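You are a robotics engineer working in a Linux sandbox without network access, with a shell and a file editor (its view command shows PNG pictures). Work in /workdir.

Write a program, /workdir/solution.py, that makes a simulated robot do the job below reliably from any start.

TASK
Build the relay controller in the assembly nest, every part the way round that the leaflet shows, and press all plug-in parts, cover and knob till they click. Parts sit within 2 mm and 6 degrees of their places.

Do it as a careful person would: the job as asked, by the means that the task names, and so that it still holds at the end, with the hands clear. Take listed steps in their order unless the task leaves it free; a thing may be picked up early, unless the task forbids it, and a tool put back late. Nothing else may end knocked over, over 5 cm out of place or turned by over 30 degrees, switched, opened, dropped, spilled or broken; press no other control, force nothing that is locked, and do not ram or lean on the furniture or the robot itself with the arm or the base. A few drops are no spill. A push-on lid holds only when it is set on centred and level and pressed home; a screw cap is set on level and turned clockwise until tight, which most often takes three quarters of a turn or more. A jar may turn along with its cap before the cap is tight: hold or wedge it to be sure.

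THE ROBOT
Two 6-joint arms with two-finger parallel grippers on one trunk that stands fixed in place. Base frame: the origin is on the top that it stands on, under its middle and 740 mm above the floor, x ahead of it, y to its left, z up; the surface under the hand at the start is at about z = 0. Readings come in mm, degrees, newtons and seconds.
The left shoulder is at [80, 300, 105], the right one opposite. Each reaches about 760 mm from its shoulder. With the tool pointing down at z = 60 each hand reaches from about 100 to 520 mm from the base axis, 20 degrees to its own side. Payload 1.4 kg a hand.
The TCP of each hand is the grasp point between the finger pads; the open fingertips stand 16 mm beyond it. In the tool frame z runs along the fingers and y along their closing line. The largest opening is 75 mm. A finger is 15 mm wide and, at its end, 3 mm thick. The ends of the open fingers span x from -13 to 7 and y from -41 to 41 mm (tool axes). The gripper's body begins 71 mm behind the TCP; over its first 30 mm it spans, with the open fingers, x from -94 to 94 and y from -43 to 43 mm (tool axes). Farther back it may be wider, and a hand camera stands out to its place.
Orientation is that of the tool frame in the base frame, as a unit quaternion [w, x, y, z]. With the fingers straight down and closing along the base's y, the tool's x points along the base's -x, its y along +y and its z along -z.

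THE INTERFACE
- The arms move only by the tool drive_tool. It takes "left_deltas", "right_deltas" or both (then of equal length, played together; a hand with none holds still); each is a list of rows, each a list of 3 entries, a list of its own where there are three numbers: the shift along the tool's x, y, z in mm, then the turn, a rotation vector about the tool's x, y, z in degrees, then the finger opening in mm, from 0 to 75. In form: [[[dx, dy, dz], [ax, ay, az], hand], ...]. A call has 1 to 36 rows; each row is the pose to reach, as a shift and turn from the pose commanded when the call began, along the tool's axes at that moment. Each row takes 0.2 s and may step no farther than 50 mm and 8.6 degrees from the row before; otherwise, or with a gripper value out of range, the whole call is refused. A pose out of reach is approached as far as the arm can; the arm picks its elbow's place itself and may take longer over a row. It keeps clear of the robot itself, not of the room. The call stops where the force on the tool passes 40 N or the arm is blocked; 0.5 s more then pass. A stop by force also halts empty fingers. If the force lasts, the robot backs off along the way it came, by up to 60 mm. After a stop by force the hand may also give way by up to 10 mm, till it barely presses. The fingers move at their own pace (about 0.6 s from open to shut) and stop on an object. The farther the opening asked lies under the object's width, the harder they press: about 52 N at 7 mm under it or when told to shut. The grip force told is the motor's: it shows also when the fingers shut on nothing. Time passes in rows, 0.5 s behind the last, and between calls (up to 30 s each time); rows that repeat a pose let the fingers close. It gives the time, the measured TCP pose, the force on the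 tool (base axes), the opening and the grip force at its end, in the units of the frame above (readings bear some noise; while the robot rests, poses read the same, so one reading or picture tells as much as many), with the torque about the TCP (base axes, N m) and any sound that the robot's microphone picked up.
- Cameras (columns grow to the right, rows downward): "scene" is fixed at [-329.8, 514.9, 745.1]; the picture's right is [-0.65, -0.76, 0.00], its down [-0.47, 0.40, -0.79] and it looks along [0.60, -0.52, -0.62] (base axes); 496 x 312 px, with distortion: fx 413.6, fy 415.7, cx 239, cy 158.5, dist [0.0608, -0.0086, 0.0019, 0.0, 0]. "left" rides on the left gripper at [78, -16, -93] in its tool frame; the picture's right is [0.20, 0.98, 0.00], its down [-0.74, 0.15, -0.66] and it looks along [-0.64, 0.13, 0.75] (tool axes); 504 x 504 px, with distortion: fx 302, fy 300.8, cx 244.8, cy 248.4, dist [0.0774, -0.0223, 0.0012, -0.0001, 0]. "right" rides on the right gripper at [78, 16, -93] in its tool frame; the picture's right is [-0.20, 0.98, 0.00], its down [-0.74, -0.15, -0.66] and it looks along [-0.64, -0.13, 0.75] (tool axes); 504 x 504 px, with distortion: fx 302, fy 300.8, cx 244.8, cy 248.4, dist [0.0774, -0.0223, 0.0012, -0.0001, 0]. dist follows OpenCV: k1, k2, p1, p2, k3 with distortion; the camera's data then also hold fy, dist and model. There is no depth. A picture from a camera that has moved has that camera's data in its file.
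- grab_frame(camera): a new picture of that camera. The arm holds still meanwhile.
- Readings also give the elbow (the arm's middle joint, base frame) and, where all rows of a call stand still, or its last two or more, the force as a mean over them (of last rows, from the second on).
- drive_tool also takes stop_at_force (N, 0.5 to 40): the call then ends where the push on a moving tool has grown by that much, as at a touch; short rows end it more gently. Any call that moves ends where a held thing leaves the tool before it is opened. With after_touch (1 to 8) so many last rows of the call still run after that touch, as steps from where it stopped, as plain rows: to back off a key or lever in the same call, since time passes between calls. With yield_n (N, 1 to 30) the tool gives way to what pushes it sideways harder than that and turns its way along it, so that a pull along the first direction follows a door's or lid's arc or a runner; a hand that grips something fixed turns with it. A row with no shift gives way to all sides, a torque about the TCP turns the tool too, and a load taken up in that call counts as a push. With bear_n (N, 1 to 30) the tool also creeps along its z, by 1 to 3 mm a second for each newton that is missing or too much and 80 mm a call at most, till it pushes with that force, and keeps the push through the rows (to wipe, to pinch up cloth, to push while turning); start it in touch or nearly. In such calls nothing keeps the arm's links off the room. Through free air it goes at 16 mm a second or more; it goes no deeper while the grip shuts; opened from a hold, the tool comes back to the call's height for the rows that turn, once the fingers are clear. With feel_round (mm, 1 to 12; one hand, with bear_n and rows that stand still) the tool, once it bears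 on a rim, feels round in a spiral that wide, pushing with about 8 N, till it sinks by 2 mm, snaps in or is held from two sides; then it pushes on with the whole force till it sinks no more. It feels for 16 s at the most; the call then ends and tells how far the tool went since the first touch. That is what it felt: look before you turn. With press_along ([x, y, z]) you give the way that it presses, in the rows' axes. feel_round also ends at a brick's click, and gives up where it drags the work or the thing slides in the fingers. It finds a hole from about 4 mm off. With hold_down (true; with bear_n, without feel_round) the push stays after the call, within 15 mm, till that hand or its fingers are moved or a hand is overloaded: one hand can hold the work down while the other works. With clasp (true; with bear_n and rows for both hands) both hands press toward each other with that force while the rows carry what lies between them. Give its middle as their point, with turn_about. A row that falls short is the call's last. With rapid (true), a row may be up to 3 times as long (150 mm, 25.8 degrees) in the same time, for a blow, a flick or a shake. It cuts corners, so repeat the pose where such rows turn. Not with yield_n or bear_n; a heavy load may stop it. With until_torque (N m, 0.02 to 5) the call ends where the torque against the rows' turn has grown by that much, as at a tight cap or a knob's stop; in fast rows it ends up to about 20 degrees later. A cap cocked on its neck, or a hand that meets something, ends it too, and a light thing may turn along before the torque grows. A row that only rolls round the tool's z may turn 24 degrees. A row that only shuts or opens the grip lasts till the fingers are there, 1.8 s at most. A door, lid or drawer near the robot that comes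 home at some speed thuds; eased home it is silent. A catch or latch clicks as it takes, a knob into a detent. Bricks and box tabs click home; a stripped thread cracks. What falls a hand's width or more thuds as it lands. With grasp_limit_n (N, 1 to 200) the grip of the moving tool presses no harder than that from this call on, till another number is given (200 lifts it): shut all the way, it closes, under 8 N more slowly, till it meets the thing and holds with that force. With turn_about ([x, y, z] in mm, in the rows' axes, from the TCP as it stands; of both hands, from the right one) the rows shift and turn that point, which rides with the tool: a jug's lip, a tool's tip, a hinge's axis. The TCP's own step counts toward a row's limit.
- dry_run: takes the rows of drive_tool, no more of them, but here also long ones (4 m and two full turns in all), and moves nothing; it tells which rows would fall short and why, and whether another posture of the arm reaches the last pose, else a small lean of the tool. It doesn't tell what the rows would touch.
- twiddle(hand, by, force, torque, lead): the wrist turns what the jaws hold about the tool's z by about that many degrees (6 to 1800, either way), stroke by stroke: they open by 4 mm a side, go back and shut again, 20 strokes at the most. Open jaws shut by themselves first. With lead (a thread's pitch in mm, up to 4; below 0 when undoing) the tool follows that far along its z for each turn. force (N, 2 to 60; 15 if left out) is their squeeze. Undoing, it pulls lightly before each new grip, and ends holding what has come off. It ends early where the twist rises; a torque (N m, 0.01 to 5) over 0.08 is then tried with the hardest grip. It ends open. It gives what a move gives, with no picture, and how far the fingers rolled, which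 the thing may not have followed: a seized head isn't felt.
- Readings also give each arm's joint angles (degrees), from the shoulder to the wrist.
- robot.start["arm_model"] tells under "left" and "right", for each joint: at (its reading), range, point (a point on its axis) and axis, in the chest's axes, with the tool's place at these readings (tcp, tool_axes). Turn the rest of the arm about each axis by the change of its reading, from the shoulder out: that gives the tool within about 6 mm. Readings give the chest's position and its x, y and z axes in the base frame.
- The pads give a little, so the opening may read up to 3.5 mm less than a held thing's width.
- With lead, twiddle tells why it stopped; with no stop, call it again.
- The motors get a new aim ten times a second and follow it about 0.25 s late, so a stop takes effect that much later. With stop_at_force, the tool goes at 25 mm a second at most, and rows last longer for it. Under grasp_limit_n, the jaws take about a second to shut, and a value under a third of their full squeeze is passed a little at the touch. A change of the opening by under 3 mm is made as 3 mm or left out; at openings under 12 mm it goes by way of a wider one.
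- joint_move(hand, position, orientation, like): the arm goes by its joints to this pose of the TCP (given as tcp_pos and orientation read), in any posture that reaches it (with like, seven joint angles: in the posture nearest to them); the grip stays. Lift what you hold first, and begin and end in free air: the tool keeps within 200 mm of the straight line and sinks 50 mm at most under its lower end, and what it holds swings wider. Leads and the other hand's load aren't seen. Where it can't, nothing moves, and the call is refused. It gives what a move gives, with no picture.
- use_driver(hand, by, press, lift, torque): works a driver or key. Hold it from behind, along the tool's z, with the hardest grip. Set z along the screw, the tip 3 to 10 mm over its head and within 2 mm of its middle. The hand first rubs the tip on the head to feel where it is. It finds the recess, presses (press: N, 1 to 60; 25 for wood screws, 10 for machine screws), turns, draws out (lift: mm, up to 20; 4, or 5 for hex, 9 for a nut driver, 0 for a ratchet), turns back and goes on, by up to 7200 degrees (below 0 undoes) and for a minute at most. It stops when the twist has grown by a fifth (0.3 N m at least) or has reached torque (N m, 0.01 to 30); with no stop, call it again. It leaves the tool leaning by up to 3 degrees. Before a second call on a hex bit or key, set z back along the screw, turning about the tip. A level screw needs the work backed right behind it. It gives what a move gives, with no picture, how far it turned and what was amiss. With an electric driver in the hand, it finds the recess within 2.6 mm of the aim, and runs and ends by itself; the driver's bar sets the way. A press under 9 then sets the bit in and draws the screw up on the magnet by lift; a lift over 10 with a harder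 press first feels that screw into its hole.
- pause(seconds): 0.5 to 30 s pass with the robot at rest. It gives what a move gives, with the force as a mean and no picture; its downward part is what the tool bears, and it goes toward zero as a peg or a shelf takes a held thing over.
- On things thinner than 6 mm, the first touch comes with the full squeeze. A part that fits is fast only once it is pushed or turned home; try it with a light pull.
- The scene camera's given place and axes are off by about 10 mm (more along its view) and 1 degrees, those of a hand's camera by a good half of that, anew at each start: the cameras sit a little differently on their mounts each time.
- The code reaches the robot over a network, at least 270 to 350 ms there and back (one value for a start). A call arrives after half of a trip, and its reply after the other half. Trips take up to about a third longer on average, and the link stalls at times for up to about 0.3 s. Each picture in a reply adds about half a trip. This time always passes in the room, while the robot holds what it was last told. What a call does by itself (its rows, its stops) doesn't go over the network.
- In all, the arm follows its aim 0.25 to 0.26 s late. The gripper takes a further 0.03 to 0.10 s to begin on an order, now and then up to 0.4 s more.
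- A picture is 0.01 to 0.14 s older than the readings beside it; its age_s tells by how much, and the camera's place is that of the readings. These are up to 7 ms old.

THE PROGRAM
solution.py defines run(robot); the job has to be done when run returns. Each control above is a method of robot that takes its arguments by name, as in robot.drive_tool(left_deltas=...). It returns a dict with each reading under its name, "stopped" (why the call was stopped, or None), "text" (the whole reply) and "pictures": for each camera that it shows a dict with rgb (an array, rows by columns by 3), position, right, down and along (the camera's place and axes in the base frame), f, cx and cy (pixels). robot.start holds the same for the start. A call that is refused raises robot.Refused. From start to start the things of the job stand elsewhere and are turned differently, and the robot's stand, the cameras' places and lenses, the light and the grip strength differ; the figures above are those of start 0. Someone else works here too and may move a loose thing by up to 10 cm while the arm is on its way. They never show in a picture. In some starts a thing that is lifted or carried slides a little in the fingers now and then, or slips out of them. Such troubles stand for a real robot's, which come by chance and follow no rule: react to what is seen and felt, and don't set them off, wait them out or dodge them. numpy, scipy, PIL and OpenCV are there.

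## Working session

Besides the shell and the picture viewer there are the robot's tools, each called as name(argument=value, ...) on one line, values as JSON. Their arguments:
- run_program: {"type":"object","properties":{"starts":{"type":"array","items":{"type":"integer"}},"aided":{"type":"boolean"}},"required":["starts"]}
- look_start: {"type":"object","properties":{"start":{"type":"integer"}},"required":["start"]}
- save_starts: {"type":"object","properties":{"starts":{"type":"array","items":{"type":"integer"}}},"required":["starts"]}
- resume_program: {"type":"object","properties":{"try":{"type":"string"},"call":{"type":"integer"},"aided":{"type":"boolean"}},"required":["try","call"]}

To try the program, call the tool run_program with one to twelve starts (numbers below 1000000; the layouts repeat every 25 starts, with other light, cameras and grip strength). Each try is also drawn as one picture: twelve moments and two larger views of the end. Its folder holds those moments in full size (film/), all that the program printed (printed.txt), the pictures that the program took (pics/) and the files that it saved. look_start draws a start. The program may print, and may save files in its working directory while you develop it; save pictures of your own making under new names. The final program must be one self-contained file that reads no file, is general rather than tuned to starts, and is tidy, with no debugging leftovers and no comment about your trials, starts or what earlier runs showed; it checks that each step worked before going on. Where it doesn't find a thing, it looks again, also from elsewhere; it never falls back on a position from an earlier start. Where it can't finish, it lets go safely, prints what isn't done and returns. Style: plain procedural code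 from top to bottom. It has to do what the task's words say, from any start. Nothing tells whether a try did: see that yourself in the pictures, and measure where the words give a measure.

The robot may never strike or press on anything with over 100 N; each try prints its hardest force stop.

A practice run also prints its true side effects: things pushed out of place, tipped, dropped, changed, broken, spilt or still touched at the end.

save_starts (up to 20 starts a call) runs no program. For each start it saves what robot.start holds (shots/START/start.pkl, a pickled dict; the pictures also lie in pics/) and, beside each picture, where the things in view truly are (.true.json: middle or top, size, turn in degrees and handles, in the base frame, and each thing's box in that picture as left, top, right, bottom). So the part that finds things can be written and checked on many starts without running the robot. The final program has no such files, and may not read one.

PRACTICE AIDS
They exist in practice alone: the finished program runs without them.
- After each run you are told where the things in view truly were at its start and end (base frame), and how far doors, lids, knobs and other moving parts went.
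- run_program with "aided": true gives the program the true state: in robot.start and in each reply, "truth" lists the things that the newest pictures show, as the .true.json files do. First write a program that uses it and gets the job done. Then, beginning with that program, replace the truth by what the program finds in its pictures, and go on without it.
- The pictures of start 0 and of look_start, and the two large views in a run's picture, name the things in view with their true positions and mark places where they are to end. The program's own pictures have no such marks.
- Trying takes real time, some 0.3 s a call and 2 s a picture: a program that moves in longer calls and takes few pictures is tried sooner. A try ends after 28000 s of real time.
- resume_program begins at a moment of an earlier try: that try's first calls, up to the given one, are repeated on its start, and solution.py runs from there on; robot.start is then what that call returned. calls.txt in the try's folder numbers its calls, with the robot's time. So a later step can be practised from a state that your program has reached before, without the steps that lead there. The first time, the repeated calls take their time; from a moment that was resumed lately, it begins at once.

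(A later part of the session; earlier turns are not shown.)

```bash
cd /workdir; diff -ru src_r25 src | head -500
```

```text
diff -ru src_r25/30_shapes.py src/30_shapes.py
--- src_r25/30_shapes.py	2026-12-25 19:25:01.418529742 +0000
+++ src/30_shapes.py	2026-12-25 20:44:18.823363479 +0000
@@ -177,7 +177,8 @@
     "green plug": make_shape(plug_solids("green", 15.5, [(-13.3, -6.9), (-3.9, 13.4)], 4), 0.5),
     "display": make_shape(display_solids(), 0.5, box(20, 22, (8, 12)), [box(20, 22, (0, 9.6)), box(15.8, (3, 18.8), (9, 20.3)),
                                                                         box(3, span(-12, 3), (9, 35))]),
-    "knob": make_shape([(drum(0, 0, 9.65, (0, 15.7)), "dark"), (drum(0, 0, 7.75, (15.6, 15.8)), "pale")], 0.5),
+    "knob": make_shape([(drum(0, 0, 9.65, (0, 15.7)), "dark"), (drum(0, 0, 7.75, (15.6, 15.8)), "pale")], 0.5, None,
+                       [drum(0, 0, 10, (0, 15.8), 10)]),
     "tray": make_shape([(box(88, 56, (0, 14)), "pale"), (patch(85, 53, 14), "pink")], 2.0),
     "bin": make_shape([(box(75, 55, (0, 60)), "dark")], 2.0),
     "leaflet": make_shape([(LEAFLET, "pale")], 3.0, None, [[(x, y - 5, z) for x, y, z in LEAFLET] + box(210, (0, 96.5), (0, 0))]),
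diff -ru src_r25/40_vision.py src/40_vision.py
--- src_r25/40_vision.py	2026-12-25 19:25:01.418636612 +0000
+++ src/40_vision.py	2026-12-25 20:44:18.823119599 +0000
@@ -339,14 +339,16 @@
     return heights
 
 
-def hunt(pictures, kind, near=None, slack=(4, 4), tries=3000, keep=30):
+def hunt(pictures, kind, near=None, slack=(4, 4), tries=3000, keep=30, telltale=None):
     """Likely poses of a thing that is at rest, the best first, with their likeness.
 
     near is a (place, radius) to search in; slack lets the height and the tilt differ, in mm and degrees.
+    The search starts from the patches of a telltale paint.
     """
-    shape, chance = SHAPES[kind], NOW["chance"]
-    paint = PAINTS.index(TELLTALE[kind])
-    rests = np.array(RESTS[kind])[np.where(chance.random(tries) < 0.6, chance.integers(2, size=tries), chance.integers(6, size=tries)) % len(RESTS[kind])]
+    shape, chance, usual = SHAPES[kind], NOW["chance"], 2 if kind in TOPPLERS else 1
+    paint = PAINTS.index(telltale or TELLTALE[kind])
+    odd = chance.random(tries) < 0.4
+    rests = np.array(RESTS[kind])[np.where(odd, chance.integers(len(RESTS[kind]), size=tries), chance.integers(usual, size=tries))]
     marks = shape["patches"][shape["patches"][:, 6] == paint][:, :3]
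     marks = (rests[:, :3, :3] @ marks[chance.integers(len(marks), size=tries), :, None])[..., 0] + rests[:, :3, 3]
     sights = [np.zeros((0, 7))]
@@ -380,7 +382,7 @@
         poses[:, :3, 3] = states[:, :3] - poses[:, :3, :3] @ shape["middle"]
         poses[:, 2, 3] += rests[:, 2, :3] @ shape["middle"] + rests[:, 2, 3]
         strain = ((states[:, 2] - support(states, kind)) / slack[0]) ** 2 + (np.degrees(states[:, 3:5]) ** 2).sum(1) / slack[1] ** 2
-        strain += 3 * (np.abs(rests[:, 2, 0]) < 0.5) * (kind in TOPPLERS)
+        strain += 3 * (np.abs(rests[:, 2, 0]) < 0.5) if kind in TOPPLERS else 6 * (rests[:, 2, 2] < 0.5)
         return poses, likeness(pictures, shape, poses) - 0.02 * strain - (np.linalg.norm(states[:, :2] - centre[:2], axis=1) > radius)
 
     best = np.argsort(-rate(states, rests)[1])[:keep]
@@ -403,8 +405,11 @@
             "fuse": "red", "orange plug": "orange", "green plug": "green", "display": "pcb", "knob": "pale", "tray": "pink",
             "bin": "dark", "leaflet": "pale"}
 TOPPLERS = ("yellow relay", "teal relay", "fuse", "orange plug", "green plug")
-LYING = [pitched(-90), pitched(90)] + [hinge(0, np.radians(angle)) for angle in (0, 90, 180, 270)]
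-RESTS = {kind: [raised(T, -moved(T, shape["corners"])[:, 2].min()) for T in LYING] if kind in TOPPLERS else [np.eye(4)]
+
+# The poses in which each kind of thing can rest on the mat, the usual ones first. The topplers can't stand on their pins.
+FACES = [hinge(0, np.radians(angle)) for angle in (0, 90, 180, 270)] + [pitched(-90), pitched(90)]
+RESTS = {kind: [raised(T, -moved(T, shape["corners"])[:, 2].min())
+                for T in (FACES[::-1] if kind in TOPPLERS else FACES if kind in ("knob", "display") else FACES[:1])]
          for kind, shape in SHAPES.items()}
 for each in SHAPES.values():
     add_patches(each)
diff -ru src_r25/60_motion.py src/60_motion.py
--- src_r25/60_motion.py	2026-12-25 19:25:01.418611062 +0000
+++ src/60_motion.py	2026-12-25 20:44:18.824350089 +0000
@@ -80,19 +80,25 @@
 
 
 def drive(hand, goal, opening=None):
+    """Goes to some joint angles; goes back if the robot finds the way too near to its own body."""
     path = next(filter(None, (route(hand, goal, margin) for margin in (22, 14, 8))), None)
     if path is None:
         raise NoWay(f"there is no clear way for the {hand} arm")
     NOW["trim"][hand] = np.zeros(6)
-    stopped = send({hand: [row for leg in zip(path, path[1:]) for row in in_between(hand, leg)]}, opening)
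+    rows = [row for leg in zip(path, path[1:]) for row in in_between(hand, leg)]
+    stopped = send({hand: rows}, opening)
     if not stopped and stride(NOW["joints"][hand], goal) > 8:
         say("   short by", round(stride(NOW["joints"][hand], goal)))
         restate(hand)
         if stride(NOW["joints"][hand], goal) < 60:
             stopped = send({hand: in_between(hand, [NOW["joints"][hand], goal])})
-    if stopped or stride(NOW["joints"][hand], goal) > 14:
-        restate(hand)
+    if stopped:
         raise Trouble(f"the {hand} arm was stopped on its way: {stopped}")
+    if stride(NOW["joints"][hand], goal) > 14:
+        restate(hand)
+        send({hand: [path[0], *rows[:stride(NOW["joints"][hand], rows).argmin()]][::-1]})
+        restate(hand)
+        raise NoWay(f"the {hand} arm doesn't get through")
 
 
 def line_rows(hand, T, step):
diff -ru src_r25/70_finding.py src/70_finding.py
--- src_r25/70_finding.py	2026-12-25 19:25:01.418670182 +0000
+++ src/70_finding.py	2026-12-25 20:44:18.823614809 +0000
@@ -61,9 +61,7 @@
 def variants(kind, T):
     """The poses in which a shape would have about the same outline as at T."""
     centre = pose(None, SHAPES[kind]["middle"])
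-    turns = [np.eye(4)] if kind in ("knob", "tray") else [np.eye(4), yawed(180)]
-    if kind == "display":
-        turns = [yawed(angle) for angle in (0, 90, 180, 270)]
+    turns = {"tray": [np.eye(4)], "knob": FACES, "display": [yawed(angle) for angle in (0, 90, 180, 270)]}.get(kind, [np.eye(4), yawed(180)])
     if kind in TOPPLERS:
         turns = [hinge(0, np.radians(angle)) @ turn for angle in range(0, 360, 180 if kind == "fuse" else 90)
                  for turn in turns[:1 if kind == "fuse" else 2]]
@@ -115,9 +113,12 @@
     hide_others(name, pictures)
     kind, rated = kind_of(name), [(0.5, None)]
     shape = SHAPES[kind]
-    for T, score in hunt(pictures, kind, near, (4, 4) if kind in LARGE else (8, 16), 3000 if near is None else 1500, 24)[:10]:
+    likely = hunt(pictures, kind, near, (4, 4) if kind in LARGE else (8, 16), 3000 if near is None else 1500, 24)[:10]
+    if kind == "knob" and (near or NOW["doubt"]):
+        likely += hunt(pictures, kind, near, (8, 16), 1500, 24, "dark")[:5]
+    for T, score in likely:
         middle = moved(T, shape["middle"])
-        in_reach = name not in PARTS or distance_from_shoulder(middle) < 820
+        in_reach = name not in PARTS or distance_from_shoulder(middle) < 820 and middle[0] > -50
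         if score > 0.15 and in_reach and all(np.linalg.norm(middle[:2] - miss[:2]) > 30 for missed, miss in NOW["misses"] if missed == name):
             better, area = gain(views_of(name, showing(pictures, middle)), shape, T)
             rated += [(score + better / area + 0.1, T)] * int(better > 0.05 * area)
diff -ru src_r25/80_planning.py src/80_planning.py
--- src_r25/80_planning.py	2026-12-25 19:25:01.418713372 +0000
+++ src/80_planning.py	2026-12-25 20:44:18.823960519 +0000
@@ -19,14 +19,14 @@
                      for grasp in pinches([(0, 0, 0)], 1, top, range(0, 360, 15), 80)]
 
 
-LEANS = range(-60, 61, 10)
+LEANS, ROUND = range(-60, 61, 10), range(0, 360, 10)
 GRASPS = {kind: toppler_grasps(kind) for kind in TOPPLERS}
 GRASPS.update(
     base=pinches([(x, 0, 7.5) for x in (0, -35, 35, -70, 70, -93, 93)], 1, 56, LEANS),
     board=pinches([(14.4, 0, 18)], 1, 27.4, LEANS) + pinches([(-88, 0, 11)], 1, 32, LEANS) + pinches([(88, 0, 11)], 1, 25, LEANS),
     cover=pinches([(x, 0, z) for x, z in ((0, 25), (-35, 25), (35, 25), (-64, 29), (64, 29), (-94, 8), (94, 8))], 1, 56, LEANS),
-    display=pinches([(0, 0, 9.5)], 1, 44, LEANS) + pinches([(0, 0, 9.5), (0, -14, 9.5), (0, 14, 11)], 0, 40, LEANS, 10),
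-    knob=[dict(grasp, tool=yawed(yaw) @ grasp["tool"]) for yaw in range(0, 180, 20) for grasp in pinches([(0, 0, 10)], 1, 19.5, LEANS)])
+    display=pinches([(0, 0, 9.5)], 1, 44, ROUND) + pinches([(0, 0, 9.5), (0, -14, 9.5), (0, 14, 11)], 0, 40, ROUND, 10),
+    knob=[dict(grasp, tool=yawed(yaw) @ grasp["tool"]) for yaw in range(0, 180, 20) for grasp in pinches([(0, 0, 10)], 1, 19.5, ROUND)])
 HOVER = 32
 KEEP_FREE = make_bulk([box(130, 50, (0, 50))], 500)
 
@@ -155,8 +155,8 @@
 
 def plan_move(thing, ways, seat, height):
     """One of some ways to hold a thing and a free place to lay it: one from which it can go to its seat, if possible."""
-    moves = []
-    for T in free_places(thing, min(RESTS[thing["kind"]], key=lambda rest: lean_of(rest @ ways[0]["tool"]) - 30 * (rest[2, 0] != 0))):
+    moves, rests = [], RESTS[thing["kind"]][:6 if thing["kind"] in TOPPLERS else 1]
+    for T in free_places(thing, min(rests, key=lambda rest: lean_of(rest @ ways[0]["tool"]) - 30 * abs(rest[2, 0]))):
         if len(moves) < 30 and sum(apart(T, tried)[0] < 70 for _, tried in moves) < 3:
             move = next(((way, raised(T, drop)) for drop in (0, 2.5, 5) for way in ways
                          if placing_strain(thing, way, raised(T, drop), 25) is not None), None)
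@@ -167,8 +167,9 @@
 
 
 def plan_release(thing, way):
-    """The way that a thing is held in, and a free place to set it down, with the tool upright or as it is, even if it topples there."""
-    for turn in (DOWN @ inverse(way["tool"]), pose(thing["pose"][:3, :3])):
+    """The way that a thing is held in, and a free place to set it down on an edge, as near upright as it can be if it can stand."""
+    turns = [pitched(lean) @ DOWN @ inverse(way["tool"]) for lean in (0, -34, 34, -42, 42)] + [pose(thing["pose"][:3, :3])]
+    for turn in sorted(turns, key=lambda turn: -turn[2, 2] * (thing["kind"] not in TOPPLERS)):
         lowest = np.vstack([moved(turn @ way["tool"], np.array([0, 0, 18])), (turn @ SHAPES[thing["kind"]]["bulk"]["skin"])[:3].T])[:, 2].min()
         for T in free_places(thing, raised(turn, 1.5 - lowest)):
             if placing_strain(thing, way, T, 25) is not None:
@@ -183,8 +184,8 @@
     return moved(T, np.array(spot)) if spot else np.append(middle_of(thing)[:2], moved(T, shape["corners"])[:, 2].max())
 
 
-def plan_touch(thing, spot, step, leans):
-    """The best hand and tool pose that put the shut fingertips on a spot of a thing and can then go some step, or None."""
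+def plan_touch(thing, spot, step, leans, sink=0):
+    """The best hand and tool pose that put the shut fingertips on a spot of a thing and can then sink and go some step, or None."""
     table, own = surroundings([thing]), table_of([(SHAPES[thing["kind"]]["bulk"], thing["pose"])])
     options = []
     for hand, lean, bearing, roll in itertools.product(SIDE, leans, (0, -20, 20, -50, 50, -90, 90, 180), range(0, 360, 30)):
@@ -194,7 +195,7 @@
         if q is not None and spare(q) > -3:
             options.append((0.5 * lean + 2 * max(0, 15 - spare(q)) + NOW["chance"].uniform(0, 1 + NOW["doubt"]), hand, T))
     for _, hand, T in sorted(options, key=lambda option: option[0]):
-        tools = [raised(T, 3), raised(T, 20), shift(*step) @ raised(T, 3)]
+        tools = [raised(T, 3 - sink), raised(T, 20), shift(*step) @ raised(T, 3 - sink)]
         postures = [joints_for(hand, tool, 1) for tool in tools]
         gripper = gripper_bulks(hand, raised(T, 7), 0)
         tips, rest = leeway(gripper[0:4:2], own), leeway(gripper[1:4:2] + gripper[4:], own)
@@ -204,23 +205,28 @@
 
 
 def plan_drag(thing):
-    """A hand, a pose of its shut fingertips on a thing, and a step that drags the thing toward the open mat; or None.
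+    """A hand, a pose of its shut fingertips at a thing, and a step that drags the thing toward the open mat; or None.
 
-    The fingertips creep forward on the thing. So that a tall one doesn't tip, they start behind its middle and go only a short way.
+    The fingers hook behind the thing. If they don't reach that far, they press on its top near the rear edge and go only
+    a short way, as they creep forward there and would tip it.
     """
-    bulk, T, table = SHAPES[thing["kind"]]["bulk"], thing["pose"], surroundings([thing], -100)
-    room, steps = leeways([(bulk, T)], table, 6), []
-    for angle, length in itertools.product(np.radians(range(0, 360, 20)), (40, 75)):
+    shape, T, table = SHAPES[thing["kind"]], thing["pose"], surroundings([thing], -100)
+    room, steps = leeways([(shape["bulk"], T)], table, 6), []
+    for angle, length in itertools.product(np.radians(range(0, 360, 20)), (35, 70)):
         step = length * np.array([np.cos(angle), np.sin(angle), 0])
-        across = {"cover": abs(step @ T[:3, 1]), "knob": length}.get(thing["kind"], 0)
-        if across < 41 and all((leeways([(bulk, shift(*step * part) @ T)], table, 6) > room - 1).all() for part in (0.25, 0.5, 0.75, 1)):
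+        if all((leeways([(shape["bulk"], shift(*step * part) @ T)], table, 6) > room - 1).all() for part in (0.25, 0.5, 0.75, 1)):
             far, back = distance_from_shoulder(middle_of(thing) + step), moved(inverse(NOW["things"]["nest"]["pose"]), middle_of(thing) + step)[1]
-            cost = max(far - 350, 250 - far, 0) + 0.7 * max(back - 100, 0) - leeway([(bulk, shift(*step) @ T)], table, 70)
+            cost = max(far - 350, 250 - far, 0) + 0.7 * max(back - 100, 0) - leeway([(shape["bulk"], shift(*step) @ T)], table, 70)
             steps.append((cost + NOW["chance"].uniform(0, NOW["doubt"]), step))
-    trail = {"cover": 19, "knob": 6}.get(thing["kind"], 3)
-    for _, step in sorted(steps, key=lambda option: option[0])[:8]:
-        spots = [top_of(thing) - trail * unit(step) + along * T[:3, 0] for along in ((0, -50, 50) if thing["kind"] == "cover" else (0,))]
-        touch = plan_touch(thing, min(spots, key=distance_from_shoulder), step, (0, 15, 30, 42, 50, 56, 62, 68, 75))
-        if touch:
-            return *touch, step
+    spots = [top_of(thing) + along * T[:3, 0] for along in ((0, -40, 40) if thing["kind"] == "cover" else (0,))]
+    spot, own = min(spots, key=distance_from_shoulder), table_of([(shape["bulk"], T)])
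+    for share, beyond, sink in ((1, 6, 8), (1, -5, 0), (0, 0, 0)):
+        for _, step in sorted(steps, key=lambda option: option[0])[:8]:
+            rear = next(k for k in range(300) if (own @ np.append(spot - k * unit(step) - (0, 0, 4), 1)).max(1).min() > 0)
+            trail = share * rear + beyond
+            step = step if sink else unit(step) * min(np.linalg.norm(step), trail + rear / 2 + 10)
+            touch = plan_touch(thing, spot - trail * unit(step), step, (0, 15, 30, 42, 50, 56, 62, 68, 75), sink)
+            if touch:
+                say("   hook", beyond, rear)
+                return *touch, step
     return None
diff -ru src_r25/90_job.py src/90_job.py
--- src_r25/90_job.py	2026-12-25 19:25:01.418765392 +0000
+++ src/90_job.py	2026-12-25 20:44:18.824226129 +0000
@@ -118,10 +118,11 @@
 
 def put_aside(thing):
     """Lays a part on a free place, from which it can be built in; if the fingers can't get round it, drags it a little."""
-    name, ways = thing["name"], ways_to_hold(thing)[:12]
-    move = ways and plan_move(thing, ways, seat_of(name), SEATS[name][1][0])
-    if not move and NOW["held"]:
-        move = plan_release(thing, ways[0])
+    name, ways = thing["name"], ways_to_hold(thing)
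+    tipped = thing["kind"] not in TOPPLERS and thing["pose"][2, 2] < 0.6
+    move = ways and plan_move(thing, ways[:12], seat_of(name), SEATS[name][1][0])
+    if ways and not move and (NOW["held"] or tipped):
+        move = plan_release(thing, min(ways, key=lambda way: lean_of(way["tool"]) + way["cost"] / 4))
     pull = not move and not NOW["held"] and plan_drag(thing)
     say("move", name, move and (move[0]["hand"], move[0].get("cost"), move[1][:3, 3]), pull and (pull[0], lean_of(pull[1]), pull[2]))
     if pull:
```

```bash
cd /workdir; cat src/80_planning.py src/90_job.py
```

```text
# ---------------------------------------------------------------- planning grasps
# A grasp is a dict: the tool's pose in the thing's frame, the width between the jaws, and a cost.

def pinches(aims, closing, width, angles, cost=0):
    """Grasps that put the pads on some points, close along x (0) or y (1) and lean by some angles from the top."""
    return [dict(tool=shift(*aim) @ yawed(90 - 90 * closing) @ pitched(angle) @ yawed(flip) @ DOWN @ shift(z=-11), width=width,
                 cost=cost + 0.3 * np.hypot(*aim[:2]) + 4 * any(aim[:2])) for aim in aims for angle in angles for flip in (0, 180)]


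def toppler_grasps(kind):
    """Grasps of the top, with which the part can be built in, then of the middle and of the foot, then from top to foot."""
    half, top = SHAPES[kind]["half"], SHAPES[kind]["corners"][-1, 2]
    grasps = pinches([(x, 0, top - 3.5) for x in (0, -2.5, 2.5)], 1, 2 * half[1], range(-36, 37, 9))
    grasps += pinches([(0, 0, top - 1.5)], 1, 2 * half[1], range(-36, 37, 9), 10)
    grasps += pinches([(0, 0, top - 3.5)], 0, 2 * half[0], range(-36, 37, 9), 25)
    grasps += [grasp for closing in (1, 0) for z, cost in [(top - 11, 0), (0.4 * top - 3.8, 3)]
               for grasp in pinches([(0, 0, z)], closing, 2 * half[closing], range(0, 360, 15), cost + 25 * (1 - closing))]
    return grasps + [dict(grasp, tool=shift(0, 10 if kind == "fuse" else 6.5, top / 2) @ hinge(0, np.pi / 2) @ grasp["tool"])
                     for grasp in pinches([(0, 0, 0)], 1, top, range(0, 360, 15), 80)]


LEANS, ROUND = range(-60, 61, 10), range(0, 360, 10)
GRASPS = {kind: toppler_grasps(kind) for kind in TOPPLERS}
GRASPS.update(
    base=pinches([(x, 0, 7.5) for x in (0, -35, 35, -70, 70, -93, 93)], 1, 56, LEANS),
    board=pinches([(14.4, 0, 18)], 1, 27.4, LEANS) + pinches([(-88, 0, 11)], 1, 32, LEANS) + pinches([(88, 0, 11)], 1, 25, LEANS),
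    cover=pinches([(x, 0, z) for x, z in ((0, 25), (-35, 25), (35, 25), (-64, 29), (64, 29), (-94, 8), (94, 8))], 1, 56, LEANS),
    display=pinches([(0, 0, 9.5)], 1, 44, ROUND) + pinches([(0, 0, 9.5), (0, -14, 9.5), (0, 14, 11)], 0, 40, ROUND, 10),
    knob=[dict(grasp, tool=yawed(yaw) @ grasp["tool"]) for yaw in range(0, 180, 20) for grasp in pinches([(0, 0, 10)], 1, 19.5, ROUND)])
HOVER = 32
KEEP_FREE = make_bulk([box(130, 50, (0, 50))], 500)


def lean_of(T):
    """Degrees by which the tool leans from straight down."""
    return np.degrees(np.arccos(np.clip(-T[2, 2], -1, 1)))


def strain(hand, T, gap, table, ways, lenient=False):
    """How awkward it is for the tool to be at T and at some poses on its way there; None where it can't be."""
    if lean_of(T) > 66:
        return None
    postures = [joints_for(hand, P, 3 - 1.5 * lenient) for P in [T] + ways]
    if any(q is None for q in postures):
        return None
    room = min(leeway(gripper_bulks(hand, P, gap), table, 4) for P in [T] + ways)
    links, gripper = link_bulks(true_chain(hand, postures[0])), gripper_bulks(hand, T, gap)
    if (room < 0.9 - lenient or leeway(links[2:], table) < 5 or leeway(gripper, table_of(links[:2])) < 8
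            or leeway(gripper + links, table_of([(PILLARS[OTHER[hand]], np.eye(4))])) < 15):
        return None
    return 0.6 * lean_of(T) + 2 * max(0, 15 - min(map(spare, postures))) + 3 * (4 - room)


def ways_to_take(thing, T, hands=tuple(SIDE)):
    """The ways in which a thing at T can be taken, the best first: grasps with their hand and opening."""
    table, own = surroundings([thing]), table_of([(SHAPES[thing["kind"]]["bulk"], np.eye(4))])
    ways = []
    for grasp, hand in itertools.product(GRASPS[thing["kind"]], hands):
        tool = T @ grasp["tool"]
        if lean_of(tool) > 66 or joints_for(hand, tool @ shift(z=-2), 2) is None:
            continue
        for back, extra in [(0, 13), (2, 13), (0, 7), (2, 7), (3.5, 10)]:
            local = grasp["tool"] @ shift(z=-back)
            if leeway(gripper_bulks(hand, T @ local, grasp["width"] + extra)[:4], table, 2) > 0.9:
                cost = strain(hand, T @ local, grasp["width"] + extra, table, [T @ local @ shift(z=-HOVER), raised(T @ local, 25)])
                if cost is not None and leeway(gripper_bulks(hand, local, grasp["width"] + 2), own) > 0.2:
                    ways.append(dict(grasp, tool=local, hand=hand, opening=grasp["width"] + extra,
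                                     cost=grasp["cost"] + cost + 2 * back + 13 - extra + NOW["chance"].uniform(0, NOW["doubt"])))
                break
    return sorted(ways, key=lambda way: way["cost"])


def way_held(hand):
    thing = NOW["held"][hand]
    return dict(hand=hand, tool=inverse(thing["grip"]), width=thing["width"], cost=0, held=True)


def placing_strain(thing, way, T, height):
    """The strain of lowering a thing that is held in some way to T, from some height, and of letting go of it there."""
    tool = T @ way["tool"]
    return strain(way["hand"], tool, way["width"] + 6, surroundings([thing]), [raised(tool, height), tool @ shift(z=-20)], "held" in way)


def seating_strain(thing, way, seat, height):
    """The strain of building a thing in, or None if it can't be built in as it is held."""
    tool, pads, lenient = seat @ way["tool"], moved(way["tool"], np.array([0, 0, 11])), "held" in way
    stretched = distance_from_shoulder(seat[:3, 3], [way["hand"]]) > 480 + NOW["doubt"]
    if stretched or lean_of(tool) > 38 + 8 * lenient or np.hypot(*pads[:2]) > 37 + 8 * lenient:
        return None
    table, gripper = surroundings([thing]), gripper_bulks(way["hand"], tool, way["width"] - 3)
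    room, body_room = leeway(gripper[:4], table, 6), leeway(gripper[4:], table, 20)
    cost = placing_strain(thing, way, seat, height) if room > 1.8 - 0.8 * lenient and body_room > 8 - 5 * lenient else None
    sight = np.linspace(raised(seat, 8)[:, 3], (tool @ camera_seat(way["hand"]))[:, 3], 40)[3:]
    hidden = (table @ sight.T).max(1).min() < 2.5
    return cost if cost is None else cost + 8 * (6 - room) + 2 * (20 - body_room) + 15 * hidden


MEETING_PLACES = [(290, 0, 190), (240, 0, 220), (300, 70, 170), (300, -70, 170), (340, 0, 240)]


def meeting(thing, giving, taking):
    """Where a thing can pass from one hand to the other, or None."""
    giver, taker = giving["hand"], taking["hand"]
    for back in (0, 12, HOVER):
        if leeway(gripper_bulks(taker, taking["tool"] @ shift(z=-back), taking["width"] + 10),
                  table_of(gripper_bulks(giver, giving["tool"], giving["width"])), 6) < (2.5 if "held" in giving else 4):
            return None
    options = []
    for place, stance in itertools.product(MEETING_PLACES, STANCES):
        T = pose(stance[:3, :3] @ taking["tool"][:3, :3].T, place)
        if lean_of(T @ giving["tool"]) < 105:
            postures = [unchain(giver, T @ giving["tool"]), unchain(taker, T @ taking["tool"])]
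            if all(q is not None and spare(q) > 6 for q in postures):
                options.append((-min(25, *map(spare, postures)) + 0.01 * stride(postures[0], PARKINGS[0]), len(options), T))
    table = surroundings([thing], 20)
    for _, _, T in sorted(options)[:25]:
        postures = [(way["hand"], joints_for(way["hand"], T @ way["tool"] @ shift(z=-back), 4))
                    for way in (giving, taking) for back in (0, HOVER + 5)]
        if all(q is not None and arm_leeways(hand, q, table).min() > 20 for hand, q in postures):
            links = [link_bulks(true_chain(hand, q)) for hand, q in postures[::2]]
            if min(leeway(links[k], table_of(arm_bulks(*postures[2 - 2 * k]))) for k in (0, 1)) > 25:
                return T
    return None


def plan_carry(thing, ways, seat, height):
    """One of some ways to hold a thing that gets it into its seat, and where and how to pass it on if that is needed."""
    direct = [(way["cost"] + 2 * cost, k, cost) for k, way in enumerate(ways)
              for cost in [seating_strain(thing, way, seat, height)] if cost is not None]
    _, best, least = min(direct, default=(0, None, np.inf))
    if thing["kind"] in TOPPLERS and not (direct and NOW["held"]) and least > 35:
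        takers = [dict(grasp, hand=hand, opening=grasp["width"] + 10) for grasp in GRASPS[thing["kind"]][:72] for hand in SIDE]
        takers = [dict(way, cost=way["cost"] + cost + NOW["chance"].uniform(0, NOW["doubt"] / 2))
                  for way in takers for cost in [seating_strain(thing, way, seat, height)] if cost is not None and cost < least - 25]
        pairs = [(giving, taking) for giving in ways for taking in takers if giving["hand"] != taking["hand"] and giving["cost"] < 75]
        for giving, taking in sorted(pairs, key=lambda pair: pair[0]["cost"] + 2 * pair[1]["cost"])[:400]:
            place = meeting(thing, giving, taking)
            if place is not None:
                return giving, place, taking
    return (ways[best], None, None) if direct else None


def free_places(thing, rest):
    """Poses in which a thing could rest on the mat, clear of the nest and of everything else; the handiest first."""
    shape, nest = SHAPES[thing["kind"]], NOW["things"]["nest"]["pose"]
    table = np.vstack([surroundings([thing], -100), table_of([(KEEP_FREE, nest)])])
    places = []
    for x, y, yaw in NOW["chance"].uniform((170, -450, 0), (560, 450, 360), (700, 3)):
        T = shift(x, y) @ yawed(yaw) @ shift(*-moved(rest, shape["middle"])[:2]) @ rest
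        room = leeway([(shape["bulk"], T)], table, 50)
        if room > 14 and (np.abs(moved(inverse(nest) @ T, shape["middle"])[:2] + (0, 55)) < (450, 185)).all():
            places.append((abs(x - 330) + 0.6 * abs(y) - 5 * room, len(places), T))
    return [T for _, _, T in sorted(places)]


def plan_move(thing, ways, seat, height):
    """One of some ways to hold a thing and a free place to lay it: one from which it can go to its seat, if possible."""
    moves, rests = [], RESTS[thing["kind"]][:6 if thing["kind"] in TOPPLERS else 1]
    for T in free_places(thing, min(rests, key=lambda rest: lean_of(rest @ ways[0]["tool"]) - 30 * abs(rest[2, 0]))):
        if len(moves) < 30 and sum(apart(T, tried)[0] < 70 for _, tried in moves) < 3:
            move = next(((way, raised(T, drop)) for drop in (0, 2.5, 5) for way in ways
                         if placing_strain(thing, way, raised(T, drop), 25) is not None), None)
            if move and plan_carry(thing, ways_to_take(thing, T), seat, height):
                return move
            moves += [move] if move else []
    return min(moves, key=lambda move: abs(move[1][1, 3]), default=None)


def plan_release(thing, way):
    """The way that a thing is held in, and a free place to set it down on an edge, as near upright as it can be if it can stand."""
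    turns = [pitched(lean) @ DOWN @ inverse(way["tool"]) for lean in (0, -34, 34, -42, 42)] + [pose(thing["pose"][:3, :3])]
    for turn in sorted(turns, key=lambda turn: -turn[2, 2] * (thing["kind"] not in TOPPLERS)):
        lowest = np.vstack([moved(turn @ way["tool"], np.array([0, 0, 18])), (turn @ SHAPES[thing["kind"]]["bulk"]["skin"])[:3].T])[:, 2].min()
        for T in free_places(thing, raised(turn, 1.5 - lowest)):
            if placing_strain(thing, way, T, 25) is not None:
                return way, T
    return None


def top_of(thing):
    """The spot on a thing to press on."""
    shape, T = SHAPES[thing["kind"]], thing["pose"]
    spot = {"board": (14.4, 0, 26.3), "display": (0, 11, 20.3)}.get(thing["kind"])
    return moved(T, np.array(spot)) if spot else np.append(middle_of(thing)[:2], moved(T, shape["corners"])[:, 2].max())


def plan_touch(thing, spot, step, leans, sink=0):
    """The best hand and tool pose that put the shut fingertips on a spot of a thing and can then sink and go some step, or None."""
    table, own = surroundings([thing]), table_of([(SHAPES[thing["kind"]]["bulk"], thing["pose"])])
    options = []
    for hand, lean, bearing, roll in itertools.product(SIDE, leans, (0, -20, 20, -50, 50, -90, 90, 180), range(0, 360, 30)):
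        heading = np.degrees(np.arctan2(spot[1] - 300 * SIDE[hand], spot[0] - 60))
        T = shift(*spot) @ yawed(heading + bearing) @ pitched(-lean) @ yawed(roll) @ DOWN @ shift(z=-16)
        q = unchain(hand, T)
        if q is not None and spare(q) > -3:
            options.append((0.5 * lean + 2 * max(0, 15 - spare(q)) + NOW["chance"].uniform(0, 1 + NOW["doubt"]), hand, T))
    for _, hand, T in sorted(options, key=lambda option: option[0]):
        tools = [raised(T, 3 - sink), raised(T, 20), shift(*step) @ raised(T, 3 - sink)]
        postures = [joints_for(hand, tool, 1) for tool in tools]
        gripper = gripper_bulks(hand, raised(T, 7), 0)
        tips, rest = leeway(gripper[0:4:2], own), leeway(gripper[1:4:2] + gripper[4:], own)
        if 0 < tips < rest - 1.5 and all(q is not None and arm_leeways(hand, q, table, 5, 0).min() > 3 for q in postures):
            return hand, T
    return None


def plan_drag(thing):
    """A hand, a pose of its shut fingertips at a thing, and a step that drags the thing toward the open mat; or None.

    The fingers hook behind the thing. If they don't reach that far, they press on its top near the rear edge and go only
    a short way, as they creep forward there and would tip it.
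    """
    shape, T, table = SHAPES[thing["kind"]], thing["pose"], surroundings([thing], -100)
    room, steps = leeways([(shape["bulk"], T)], table, 6), []
    for angle, length in itertools.product(np.radians(range(0, 360, 20)), (35, 70)):
        step = length * np.array([np.cos(angle), np.sin(angle), 0])
        if all((leeways([(shape["bulk"], shift(*step * part) @ T)], table, 6) > room - 1).all() for part in (0.25, 0.5, 0.75, 1)):
            far, back = distance_from_shoulder(middle_of(thing) + step), moved(inverse(NOW["things"]["nest"]["pose"]), middle_of(thing) + step)[1]
            cost = max(far - 350, 250 - far, 0) + 0.7 * max(back - 100, 0) - leeway([(shape["bulk"], shift(*step) @ T)], table, 70)
            steps.append((cost + NOW["chance"].uniform(0, NOW["doubt"]), step))
    spots = [top_of(thing) + along * T[:3, 0] for along in ((0, -40, 40) if thing["kind"] == "cover" else (0,))]
    spot, own = min(spots, key=distance_from_shoulder), table_of([(shape["bulk"], T)])
    for share, beyond, sink in ((1, 6, 8), (1, -5, 0), (0, 0, 0)):
        for _, step in sorted(steps, key=lambda option: option[0])[:8]:
            rear = next(k for k in range(300) if (own @ np.append(spot - k * unit(step) - (0, 0, 4), 1)).max(1).min() > 0)
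            trail = share * rear + beyond
            step = step if sink else unit(step) * min(np.linalg.norm(step), trail + rear / 2 + 10)
            touch = plan_touch(thing, spot - trail * unit(step), step, (0, 15, 30, 42, 50, 56, 62, 68, 75), sink)
            if touch:
                say("   hook", beyond, rear)
                return *touch, step
    return None
# ---------------------------------------------------------------- the job

# For each part: its seat in the nest's frame; the heights above the seat at which it is lined up, the last one a little
< truncated lines 236-243 >
... 5.3),
         "cover": (shift(z=16.7), (58, 22, 14), 5),
         "knob": (shift(48, -12, 56), (17, 10), 5.5),
         "orange plug": (shift(88, 0, 23.8), (18, 11), 6.7),
         "green plug": (shift(-88, 0, 23.8) @ yawed(180), (18, 11), 6.7)}
LAID_IN = ("base", "board")
ATTEMPTS = 10
PECKS = 10
SPOTS = np.mgrid[-10:11, -10:11].reshape(2, -1).T * 0.35


def is_built(name):
    return name in NOW["things"] and NOW["things"][name]["built"]


def seat_of(name):
    """Where a part belongs, going by the part that takes it if that is built in."""
    holder = "base" if name in ("base", "board", "cover") else "board"
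    if name == holder or not is_built(holder):
        return NOW["things"]["nest"]["pose"] @ SEATS[name][0]
    return NOW["things"][holder]["pose"] @ inverse(SEATS[holder][0]) @ SEATS[name][0]


def register(name, pictures):
    """Fits the assembly and the held part to some pictures at once; gives what each picture showed of the held part.

    Unknown are five twists about the named part's seat: of each arm, of the housing in the nest, of the board in the
    housing, and of the part in the fingers.
    """
    things, seat, holder = NOW["things"], twist(untwist(seat_of(name))), next(iter(NOW["held"]), None)
    housing = [part for part in ("base", "cover") if is_built(part)]
    bodies = [(["nest"], (0, 0, 0, 0, 0), (0.3, 0.7, 0.1)), (housing, (0, 0, 1, 0, 0), (0.3, 0.7, 0.1)),
              ([part for part in PARTS if is_built(part) and part not in housing], (0, 0, 1, 1, 0), (0.2, 0.7, 0.1)),
              ([name] * bool(holder), (holder == "left", holder == "right", 0, 0, 1), (0.2, 1.2 if name in LARGE else 2.5, 0.2))]
    bodies = [(names, np.array(signs), play, joined([(SHAPES[kind_of(each)], inverse(things[names[0]]["pose"]) @ things[each]["pose"])
                                                     for each in names])) for names, signs, play in bodies if names]
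    unsure = [min(1, 0.15 + 0.5 * (hand == holder) + stride(NOW["joints"][hand], NOW["registered"].get(hand, 0)) / 100) for hand in SIDE]
    pads = adjoint(inverse(seat) @ tool_pose(holder or "left") @ shift(z=10))
    state, offsets = np.zeros(30), {}
    for width in (7, 4, 2.5, 1.4, 0.8):
        slide = np.diag(variances([0.4, 0.4, 0.02, 0.02, 0.02, 0.12])) * (1 if width < 3 else 0.02)
        doubts = block_diag(*[np.diag(variances([2.5, 2.5, 2, 0.5, 0.5, 0.6])) * share ** 2 for share in unsure], slide, slide,
                            pads @ np.diag(variances([2, 1, 2, 1, 1.5, 1])) @ pads.T)
        follow_hands()
        terms = []
        for picture, (names, signs, play, shape) in itertools.product(pictures, bodies):
            view, before = (picture["hand"], names[0]), offsets.get((picture["hand"], names[0]), np.zeros(6))
            term = edge_term(views_of(names, [picture])[0], shape, seat @ twist(before), inverse(seat) @ things[names[0]]["pose"],
                             width, play, signs - np.eye(5)[list(SIDE).index(picture["hand"])])
            terms += [dict(term, view=view, before=before)] if term else []
        step = best_step(terms, np.linalg.inv(doubts), state, width)
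        state, offsets = state + step, {term["view"]: term["offset"] for term in terms}
        for k, hand in enumerate(SIDE):
            learnt = NOW["learnt"][hand]
            learnt[STAND] = untwist(seat @ twist(step[6 * k:][:6]) @ inverse(seat) @ twist(learnt[STAND]))
        for names, signs, _, _ in bodies:
            for each in names:
                things[each]["pose"] = seat @ twist(signs @ step.reshape(5, 6)) @ inverse(seat) @ things[each]["pose"]
        if holder:
            things[name]["grip"] = inverse(tool_pose(holder)) @ things[name]["pose"]
    NOW["registered"] = {picture["hand"]: picture["joints"] for picture in pictures}
    sightings = [sighting_of(term) for term in terms]
    fixed = [s for s in sightings if not holder or s["view"][1] != name]
    say("   reg", " ".join("%s.%s %d/%d" % (s["view"][0][0], s["view"][1][:5], s["found"], s["sought"]) for s in sightings), *[np.round(v, 1) for v in state.reshape(5, 6)[:, :3]])
    if share_found(fixed) < 0.35 or sum(s["found"] for s in fixed) < 50:
        raise Trouble(f"the seat of the {name} isn't where it was")
    return [s for s in sightings if holder and s["view"][1] == name]


def post_watch(hand, name, elsewhere=False):
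    """Puts the free hand's camera where it sees a part's seat from the side, as one camera can't judge depth."""
    seat, grip = seat_of(name), NOW["held"][hand]["grip"]
    postures = [NOW["joints"][hand], joints_for(hand, seat @ inverse(grip), -2)]
    own = unit((seat @ inverse(grip) @ camera_seat(hand) - seat)[:3, 3])
    former = unit((tool_pose(OTHER[hand]) @ camera_seat(OTHER[hand]) - seat)[:3, 3]) * elsewhere
    avoid = [bulk for q in postures if q is not None for bulk in arm_bulks(hand, q)]
    shape = SHAPES[kind_of(name)]
    screens = table_of(arm_bulks(hand, postures[0])[:4] + [(SHAPES[t["kind"]]["bulk"], t["pose"]) for t in NOW["things"].values() if t["built"]]
                       + [(FLOOR, np.eye(4))])
    corners = moved(raised(seat, SEATS[name][1][-1]), shape["middle"] + 0.8 * np.array(box(*shape["half"])))

    def dislike(toward):
        lines = corners[:, None] + np.arange(3, 60, 4)[:, None] * toward
        hidden = ((screens[..., :3] @ lines.reshape(-1, 3).T + screens[..., 3:]).max(1).min(0) < 0).reshape(8, -1).any(1).mean()
        return (500 / np.linalg.norm(np.cross(toward, own)) + 300 * abs(toward @ seat[:3, 0]) + 400 * abs(toward[2] - 0.55)
                + 900 * hidden + 3000 * max(0, toward @ former - 0.8))

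    go_to_one(viewpoints([OTHER[hand]], seat[:3, 3], 190, dislike, avoid), 0)


def watch(hand, name):
    """Learns from both cameras where the held part is; gives how far the corners of its underside are from their places."""
    held_by(hand)
    pictures = [snap(hand), snap(OTHER[hand])]
    telling = 1 if name in LARGE else 2
    if least_share(register(name, pictures)[:telling]) < 0.55:
        check_held(hand, pictures[:telling])
        register(name, pictures)
    thing, seat = NOW["held"][hand], seat_of(name)
    say("   watch", np.round(untwist(inverse(seat) @ thing["pose"]) * [1, 1, 1, 57, 57, 57], 1))
    underside = SHAPES[thing["kind"]]["corners"][::2] * (name != "knob")
    return moved(inverse(seat) @ thing["pose"], underside) - underside


def ways_to_hold(thing):
    return [way_held(hand) for hand in NOW["held"]] or ways_to_take(thing, thing["pose"])


def put_aside(thing):
    """Lays a part on a free place, from which it can be built in; if the fingers can't get round it, drags it a little."""
    name, ways = thing["name"], ways_to_hold(thing)
    tipped = thing["kind"] not in TOPPLERS and thing["pose"][2, 2] < 0.6
    move = ways and plan_move(thing, ways[:12], seat_of(name), SEATS[name][1][0])
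    if ways and not move and (NOW["held"] or tipped):
        move = plan_release(thing, min(ways, key=lambda way: lean_of(way["tool"]) + way["cost"] / 4))
    pull = not move and not NOW["held"] and plan_drag(thing)
    say("move", name, move and (move[0]["hand"], move[0].get("cost"), move[1][:3, 3]), pull and (pull[0], lean_of(pull[1]), pull[2]))
    if pull:
        drag(thing, *pull)
    elif move:
        if not NOW["held"]:
            take(thing, move[0])
        lay_down(move[0]["hand"], move[1])
    else:
        raise Trouble(f"the {name} can't be moved")


def clear_nest():
    """Moves the parts that lie on the nest or against it."""
    nest = NOW["things"]["nest"]
    for _ in range(6):
        picture = look_at(middle_of(nest), 260)
        if picture is None:
            break
        refresh(picture)
        gather(PARTS, [picture])
        zone = table_of([(KEEP_FREE, nest["pose"])])

        def in_the_way(name):
            return leeway([(SHAPES[kind_of(name)]["bulk"], NOW["things"][name]["pose"])], zone) < 0

        names = [name for name in PARTS[1:] if name in NOW["things"] and in_the_way(name)]
        if not names:
            return
        for name in NOW["chance"].permutation(names).tolist() if NOW["doubt"] else names:
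            thing = locate(name)
            if in_the_way(name):
                put_aside(thing)
    raise Trouble("the nest can't be cleared")


def fetch(name):
    """Gets a part into a hand that can build it in, by way of the other hand or of another place if need be; gives that hand."""
    for _ in range(10):
        thing = NOW["things"][name] if NOW["held"] else locate(name)
        way, place, taking = plan_carry(thing, ways_to_hold(thing), seat_of(name), SEATS[name][1][0]) or (None, None, None)
        say("carry", name, way and (way["hand"], round(way["cost"])), taking and round(taking["cost"]))
        if way is None:
            put_aside(thing)
        elif not NOW["held"]:
            mark("plan " + name)
            take(thing, way)
        elif taking:
            pass_on(way["hand"], place, taking)
        else:
            return way["hand"]
    raise Trouble(f"the {name} can't be brought to its seat")


def likeliest_spot(missed):
    """Where beside its seat a part will most likely go in, if it didn't at some spots."""
    def nearness(spots):
        return np.exp(-((SPOTS[:, None] - np.reshape(spots, (-1, 2))) ** 2).sum(2) / 1.3)

    odds = np.exp(-np.linalg.norm(SPOTS, axis=1) / (0.55 + NOW["doubt"] / 30)) * (1 - 0.8 * nearness(missed)).prod(1)
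    return SPOTS[(nearness(SPOTS) @ odds).argmax()]


def insert(hand, name):
    """Sets the held part down on its seat, here and there till it sinks in; then presses it home and lets go of it."""
    thing, (_, heights, entered) = held_by(hand), SEATS[name]
    underside, missed, drift = SHAPES[thing["kind"]]["corners"][::2], [], np.zeros(2)

    def tool_at(*offset):
        return seat_of(name) @ shift(*offset) @ inverse(thing["grip"])

    reach(hand, tool_at(0, 0, heights[0]))
    for peck in range(PECKS):
        if peck in (0, 5):
            post_watch(hand, name, elsewhere=peck > 0)
            missed.clear()
        aim = likeliest_spot(missed) - drift
        for height in heights[-1 if peck else 0:]:
            watch(hand, name)
            settle(hand, tool_at(*aim, height), moved(thing["grip"], underside), 0.9 if height == heights[-1] else 2.5)
        say("aim", aim)
        mark("lined " + name)
        glide(hand, tool_at(*aim, -1.5), 3)
        off = watch(hand, name)
        missed.append(off[:, :2].mean(0))
        drift += ((missed[-1] - aim).clip(-3, 3) - drift) / (peck + 2.5)
        for step, forces in enumerate([[8]] if name in LAID_IN else [[22], [28, 32]]):
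            if not NOW["clicks"] and (off[:, 2].max() < entered or step == 0 and np.abs(missed[-1]).max() < 3):
                push(hand, moved(thing["grip"], np.zeros(3)), forces)
                off = off if NOW["clicks"] else watch(hand, name)
        if NOW["clicks"] or np.abs(off[:, :2]).max() < 3 and off[:, 2].max() < (3 if name in LAID_IN else entered - 1):
            say("final", name, watch(hand, name).mean(0))
            mark("final " + name)
            let_go(hand, seat_of(name))["built"] = True
            return
        glide(hand, raised(tool_pose(hand), heights[-1] + 1 - off[:, 2].max()), 4)
    glide(hand, raised(tool_pose(hand), heights[0] - heights[-1]))
    raise Trouble(f"the {name} doesn't go in")


def press_home(name):
    """Presses on a part in its seat with the shut fingertips."""
    thing = NOW["things"][name]
    touch = plan_touch(thing, top_of(thing), (0, 0, 0), (0, 12, 24))
    if touch is None:
        raise Trouble(f"the {name} can't be pressed")
    hand, T = touch
    reach(hand, raised(T, 20), 0)
    register(name, [snap(hand)])
    settle(hand, raised(T, 8), FINGERTIPS, 1.5)
    glide(hand, T, 4)
    push(hand, FINGERTIPS[0], [22, 28, 32])
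    glide(hand, raised(T, 20))


def build_in(name):
    """Gets a part into its seat; tells whether it is now built in for good. One that won't click is taken out next time."""
    if not is_built(name):
        if name == "base":
            clear_nest()
        hand = fetch(name)
        mark("held " + name)
        NOW["clicks"] = 0
        insert(hand, name)
    if name in LAID_IN:
        return True
    for _ in range(2):
        if not NOW["clicks"]:
            press_home(name)
    NOW["things"][name]["built"] = NOW["clicks"] > 0
    return NOW["clicks"] > 0


def free_hands():
    """Lays aside what is still held."""
    for hand in list(NOW["held"]):
        set_jaws(hand, 0)
        put_aside(held_by(hand))


def park():
    """Takes both hands clear of the work."""
    for hand in SIDE:
        if not go_to_one([(hand, q) for q in PARKINGS]):
            glide(hand, raised(tool_pose(hand), 30))
            raise NoWay(f"there is no clear way for the {hand} arm")


def assemble(name):
    """Builds one part in, again and again if need be, and less and less in the same way; tells whether it worked."""
    for attempt in range(ATTEMPTS):
        try:
            NOW["doubt"] = min(12 * attempt, 40)
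            calibrate()
            free_hands()
            if attempt % 3 == 2:
                park()
            if build_in(name):
                mark("built " + name)
                return True
        except (Trouble, NOW["robot"].Refused) as trouble:
            say("TROUBLE", trouble)
            mark("trouble " + name)
    return False


def sits_in_nest():
    """Looks whether the finished controller still sits down between the nest's stops."""
    nest, cover = NOW["things"]["nest"], NOW["things"]["cover"]
    try:
        picture = look_at(middle_of(cover), 250, lambda toward: 300 * abs(toward[2] - 0.75))
        say("sits", picture and apart(sight(nest, picture) @ SEATS["cover"][0], sight(cover, picture)))
        return picture is not None and apart(sight(nest, picture) @ SEATS["cover"][0], sight(cover, picture))[0] < 5
    except (Trouble, NOW["robot"].Refused):
        return False


def withdraw():
    """Lets go of what is still held, if need be right where it is, and parks the arms."""
    for attempt in range(6):
        try:
            for hand, thing in list(NOW["held"].items()) if attempt > 2 else []:
                T = sunk(thing, tool_pose(hand) @ thing["grip"])
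                if attempt == 3:
                    glide(hand, T @ inverse(thing["grip"]))
                let_go(hand, T)
            free_hands()
            return park()
        except (Trouble, NOW["robot"].Refused) as trouble:
            print(f"Withdrawing: {trouble}")


def run(robot):
    begin(robot)
    left = list(PARTS)
    if survey():
        while left and assemble(left[0]):
            left.pop(0)
    if left:
        print("Not built in: " + ", ".join(left))
    elif sits_in_nest():
        print("The relay controller is built.")
    else:
        print("All parts are built in, but the controller isn't seen to sit down in the nest.")
    withdraw()
```

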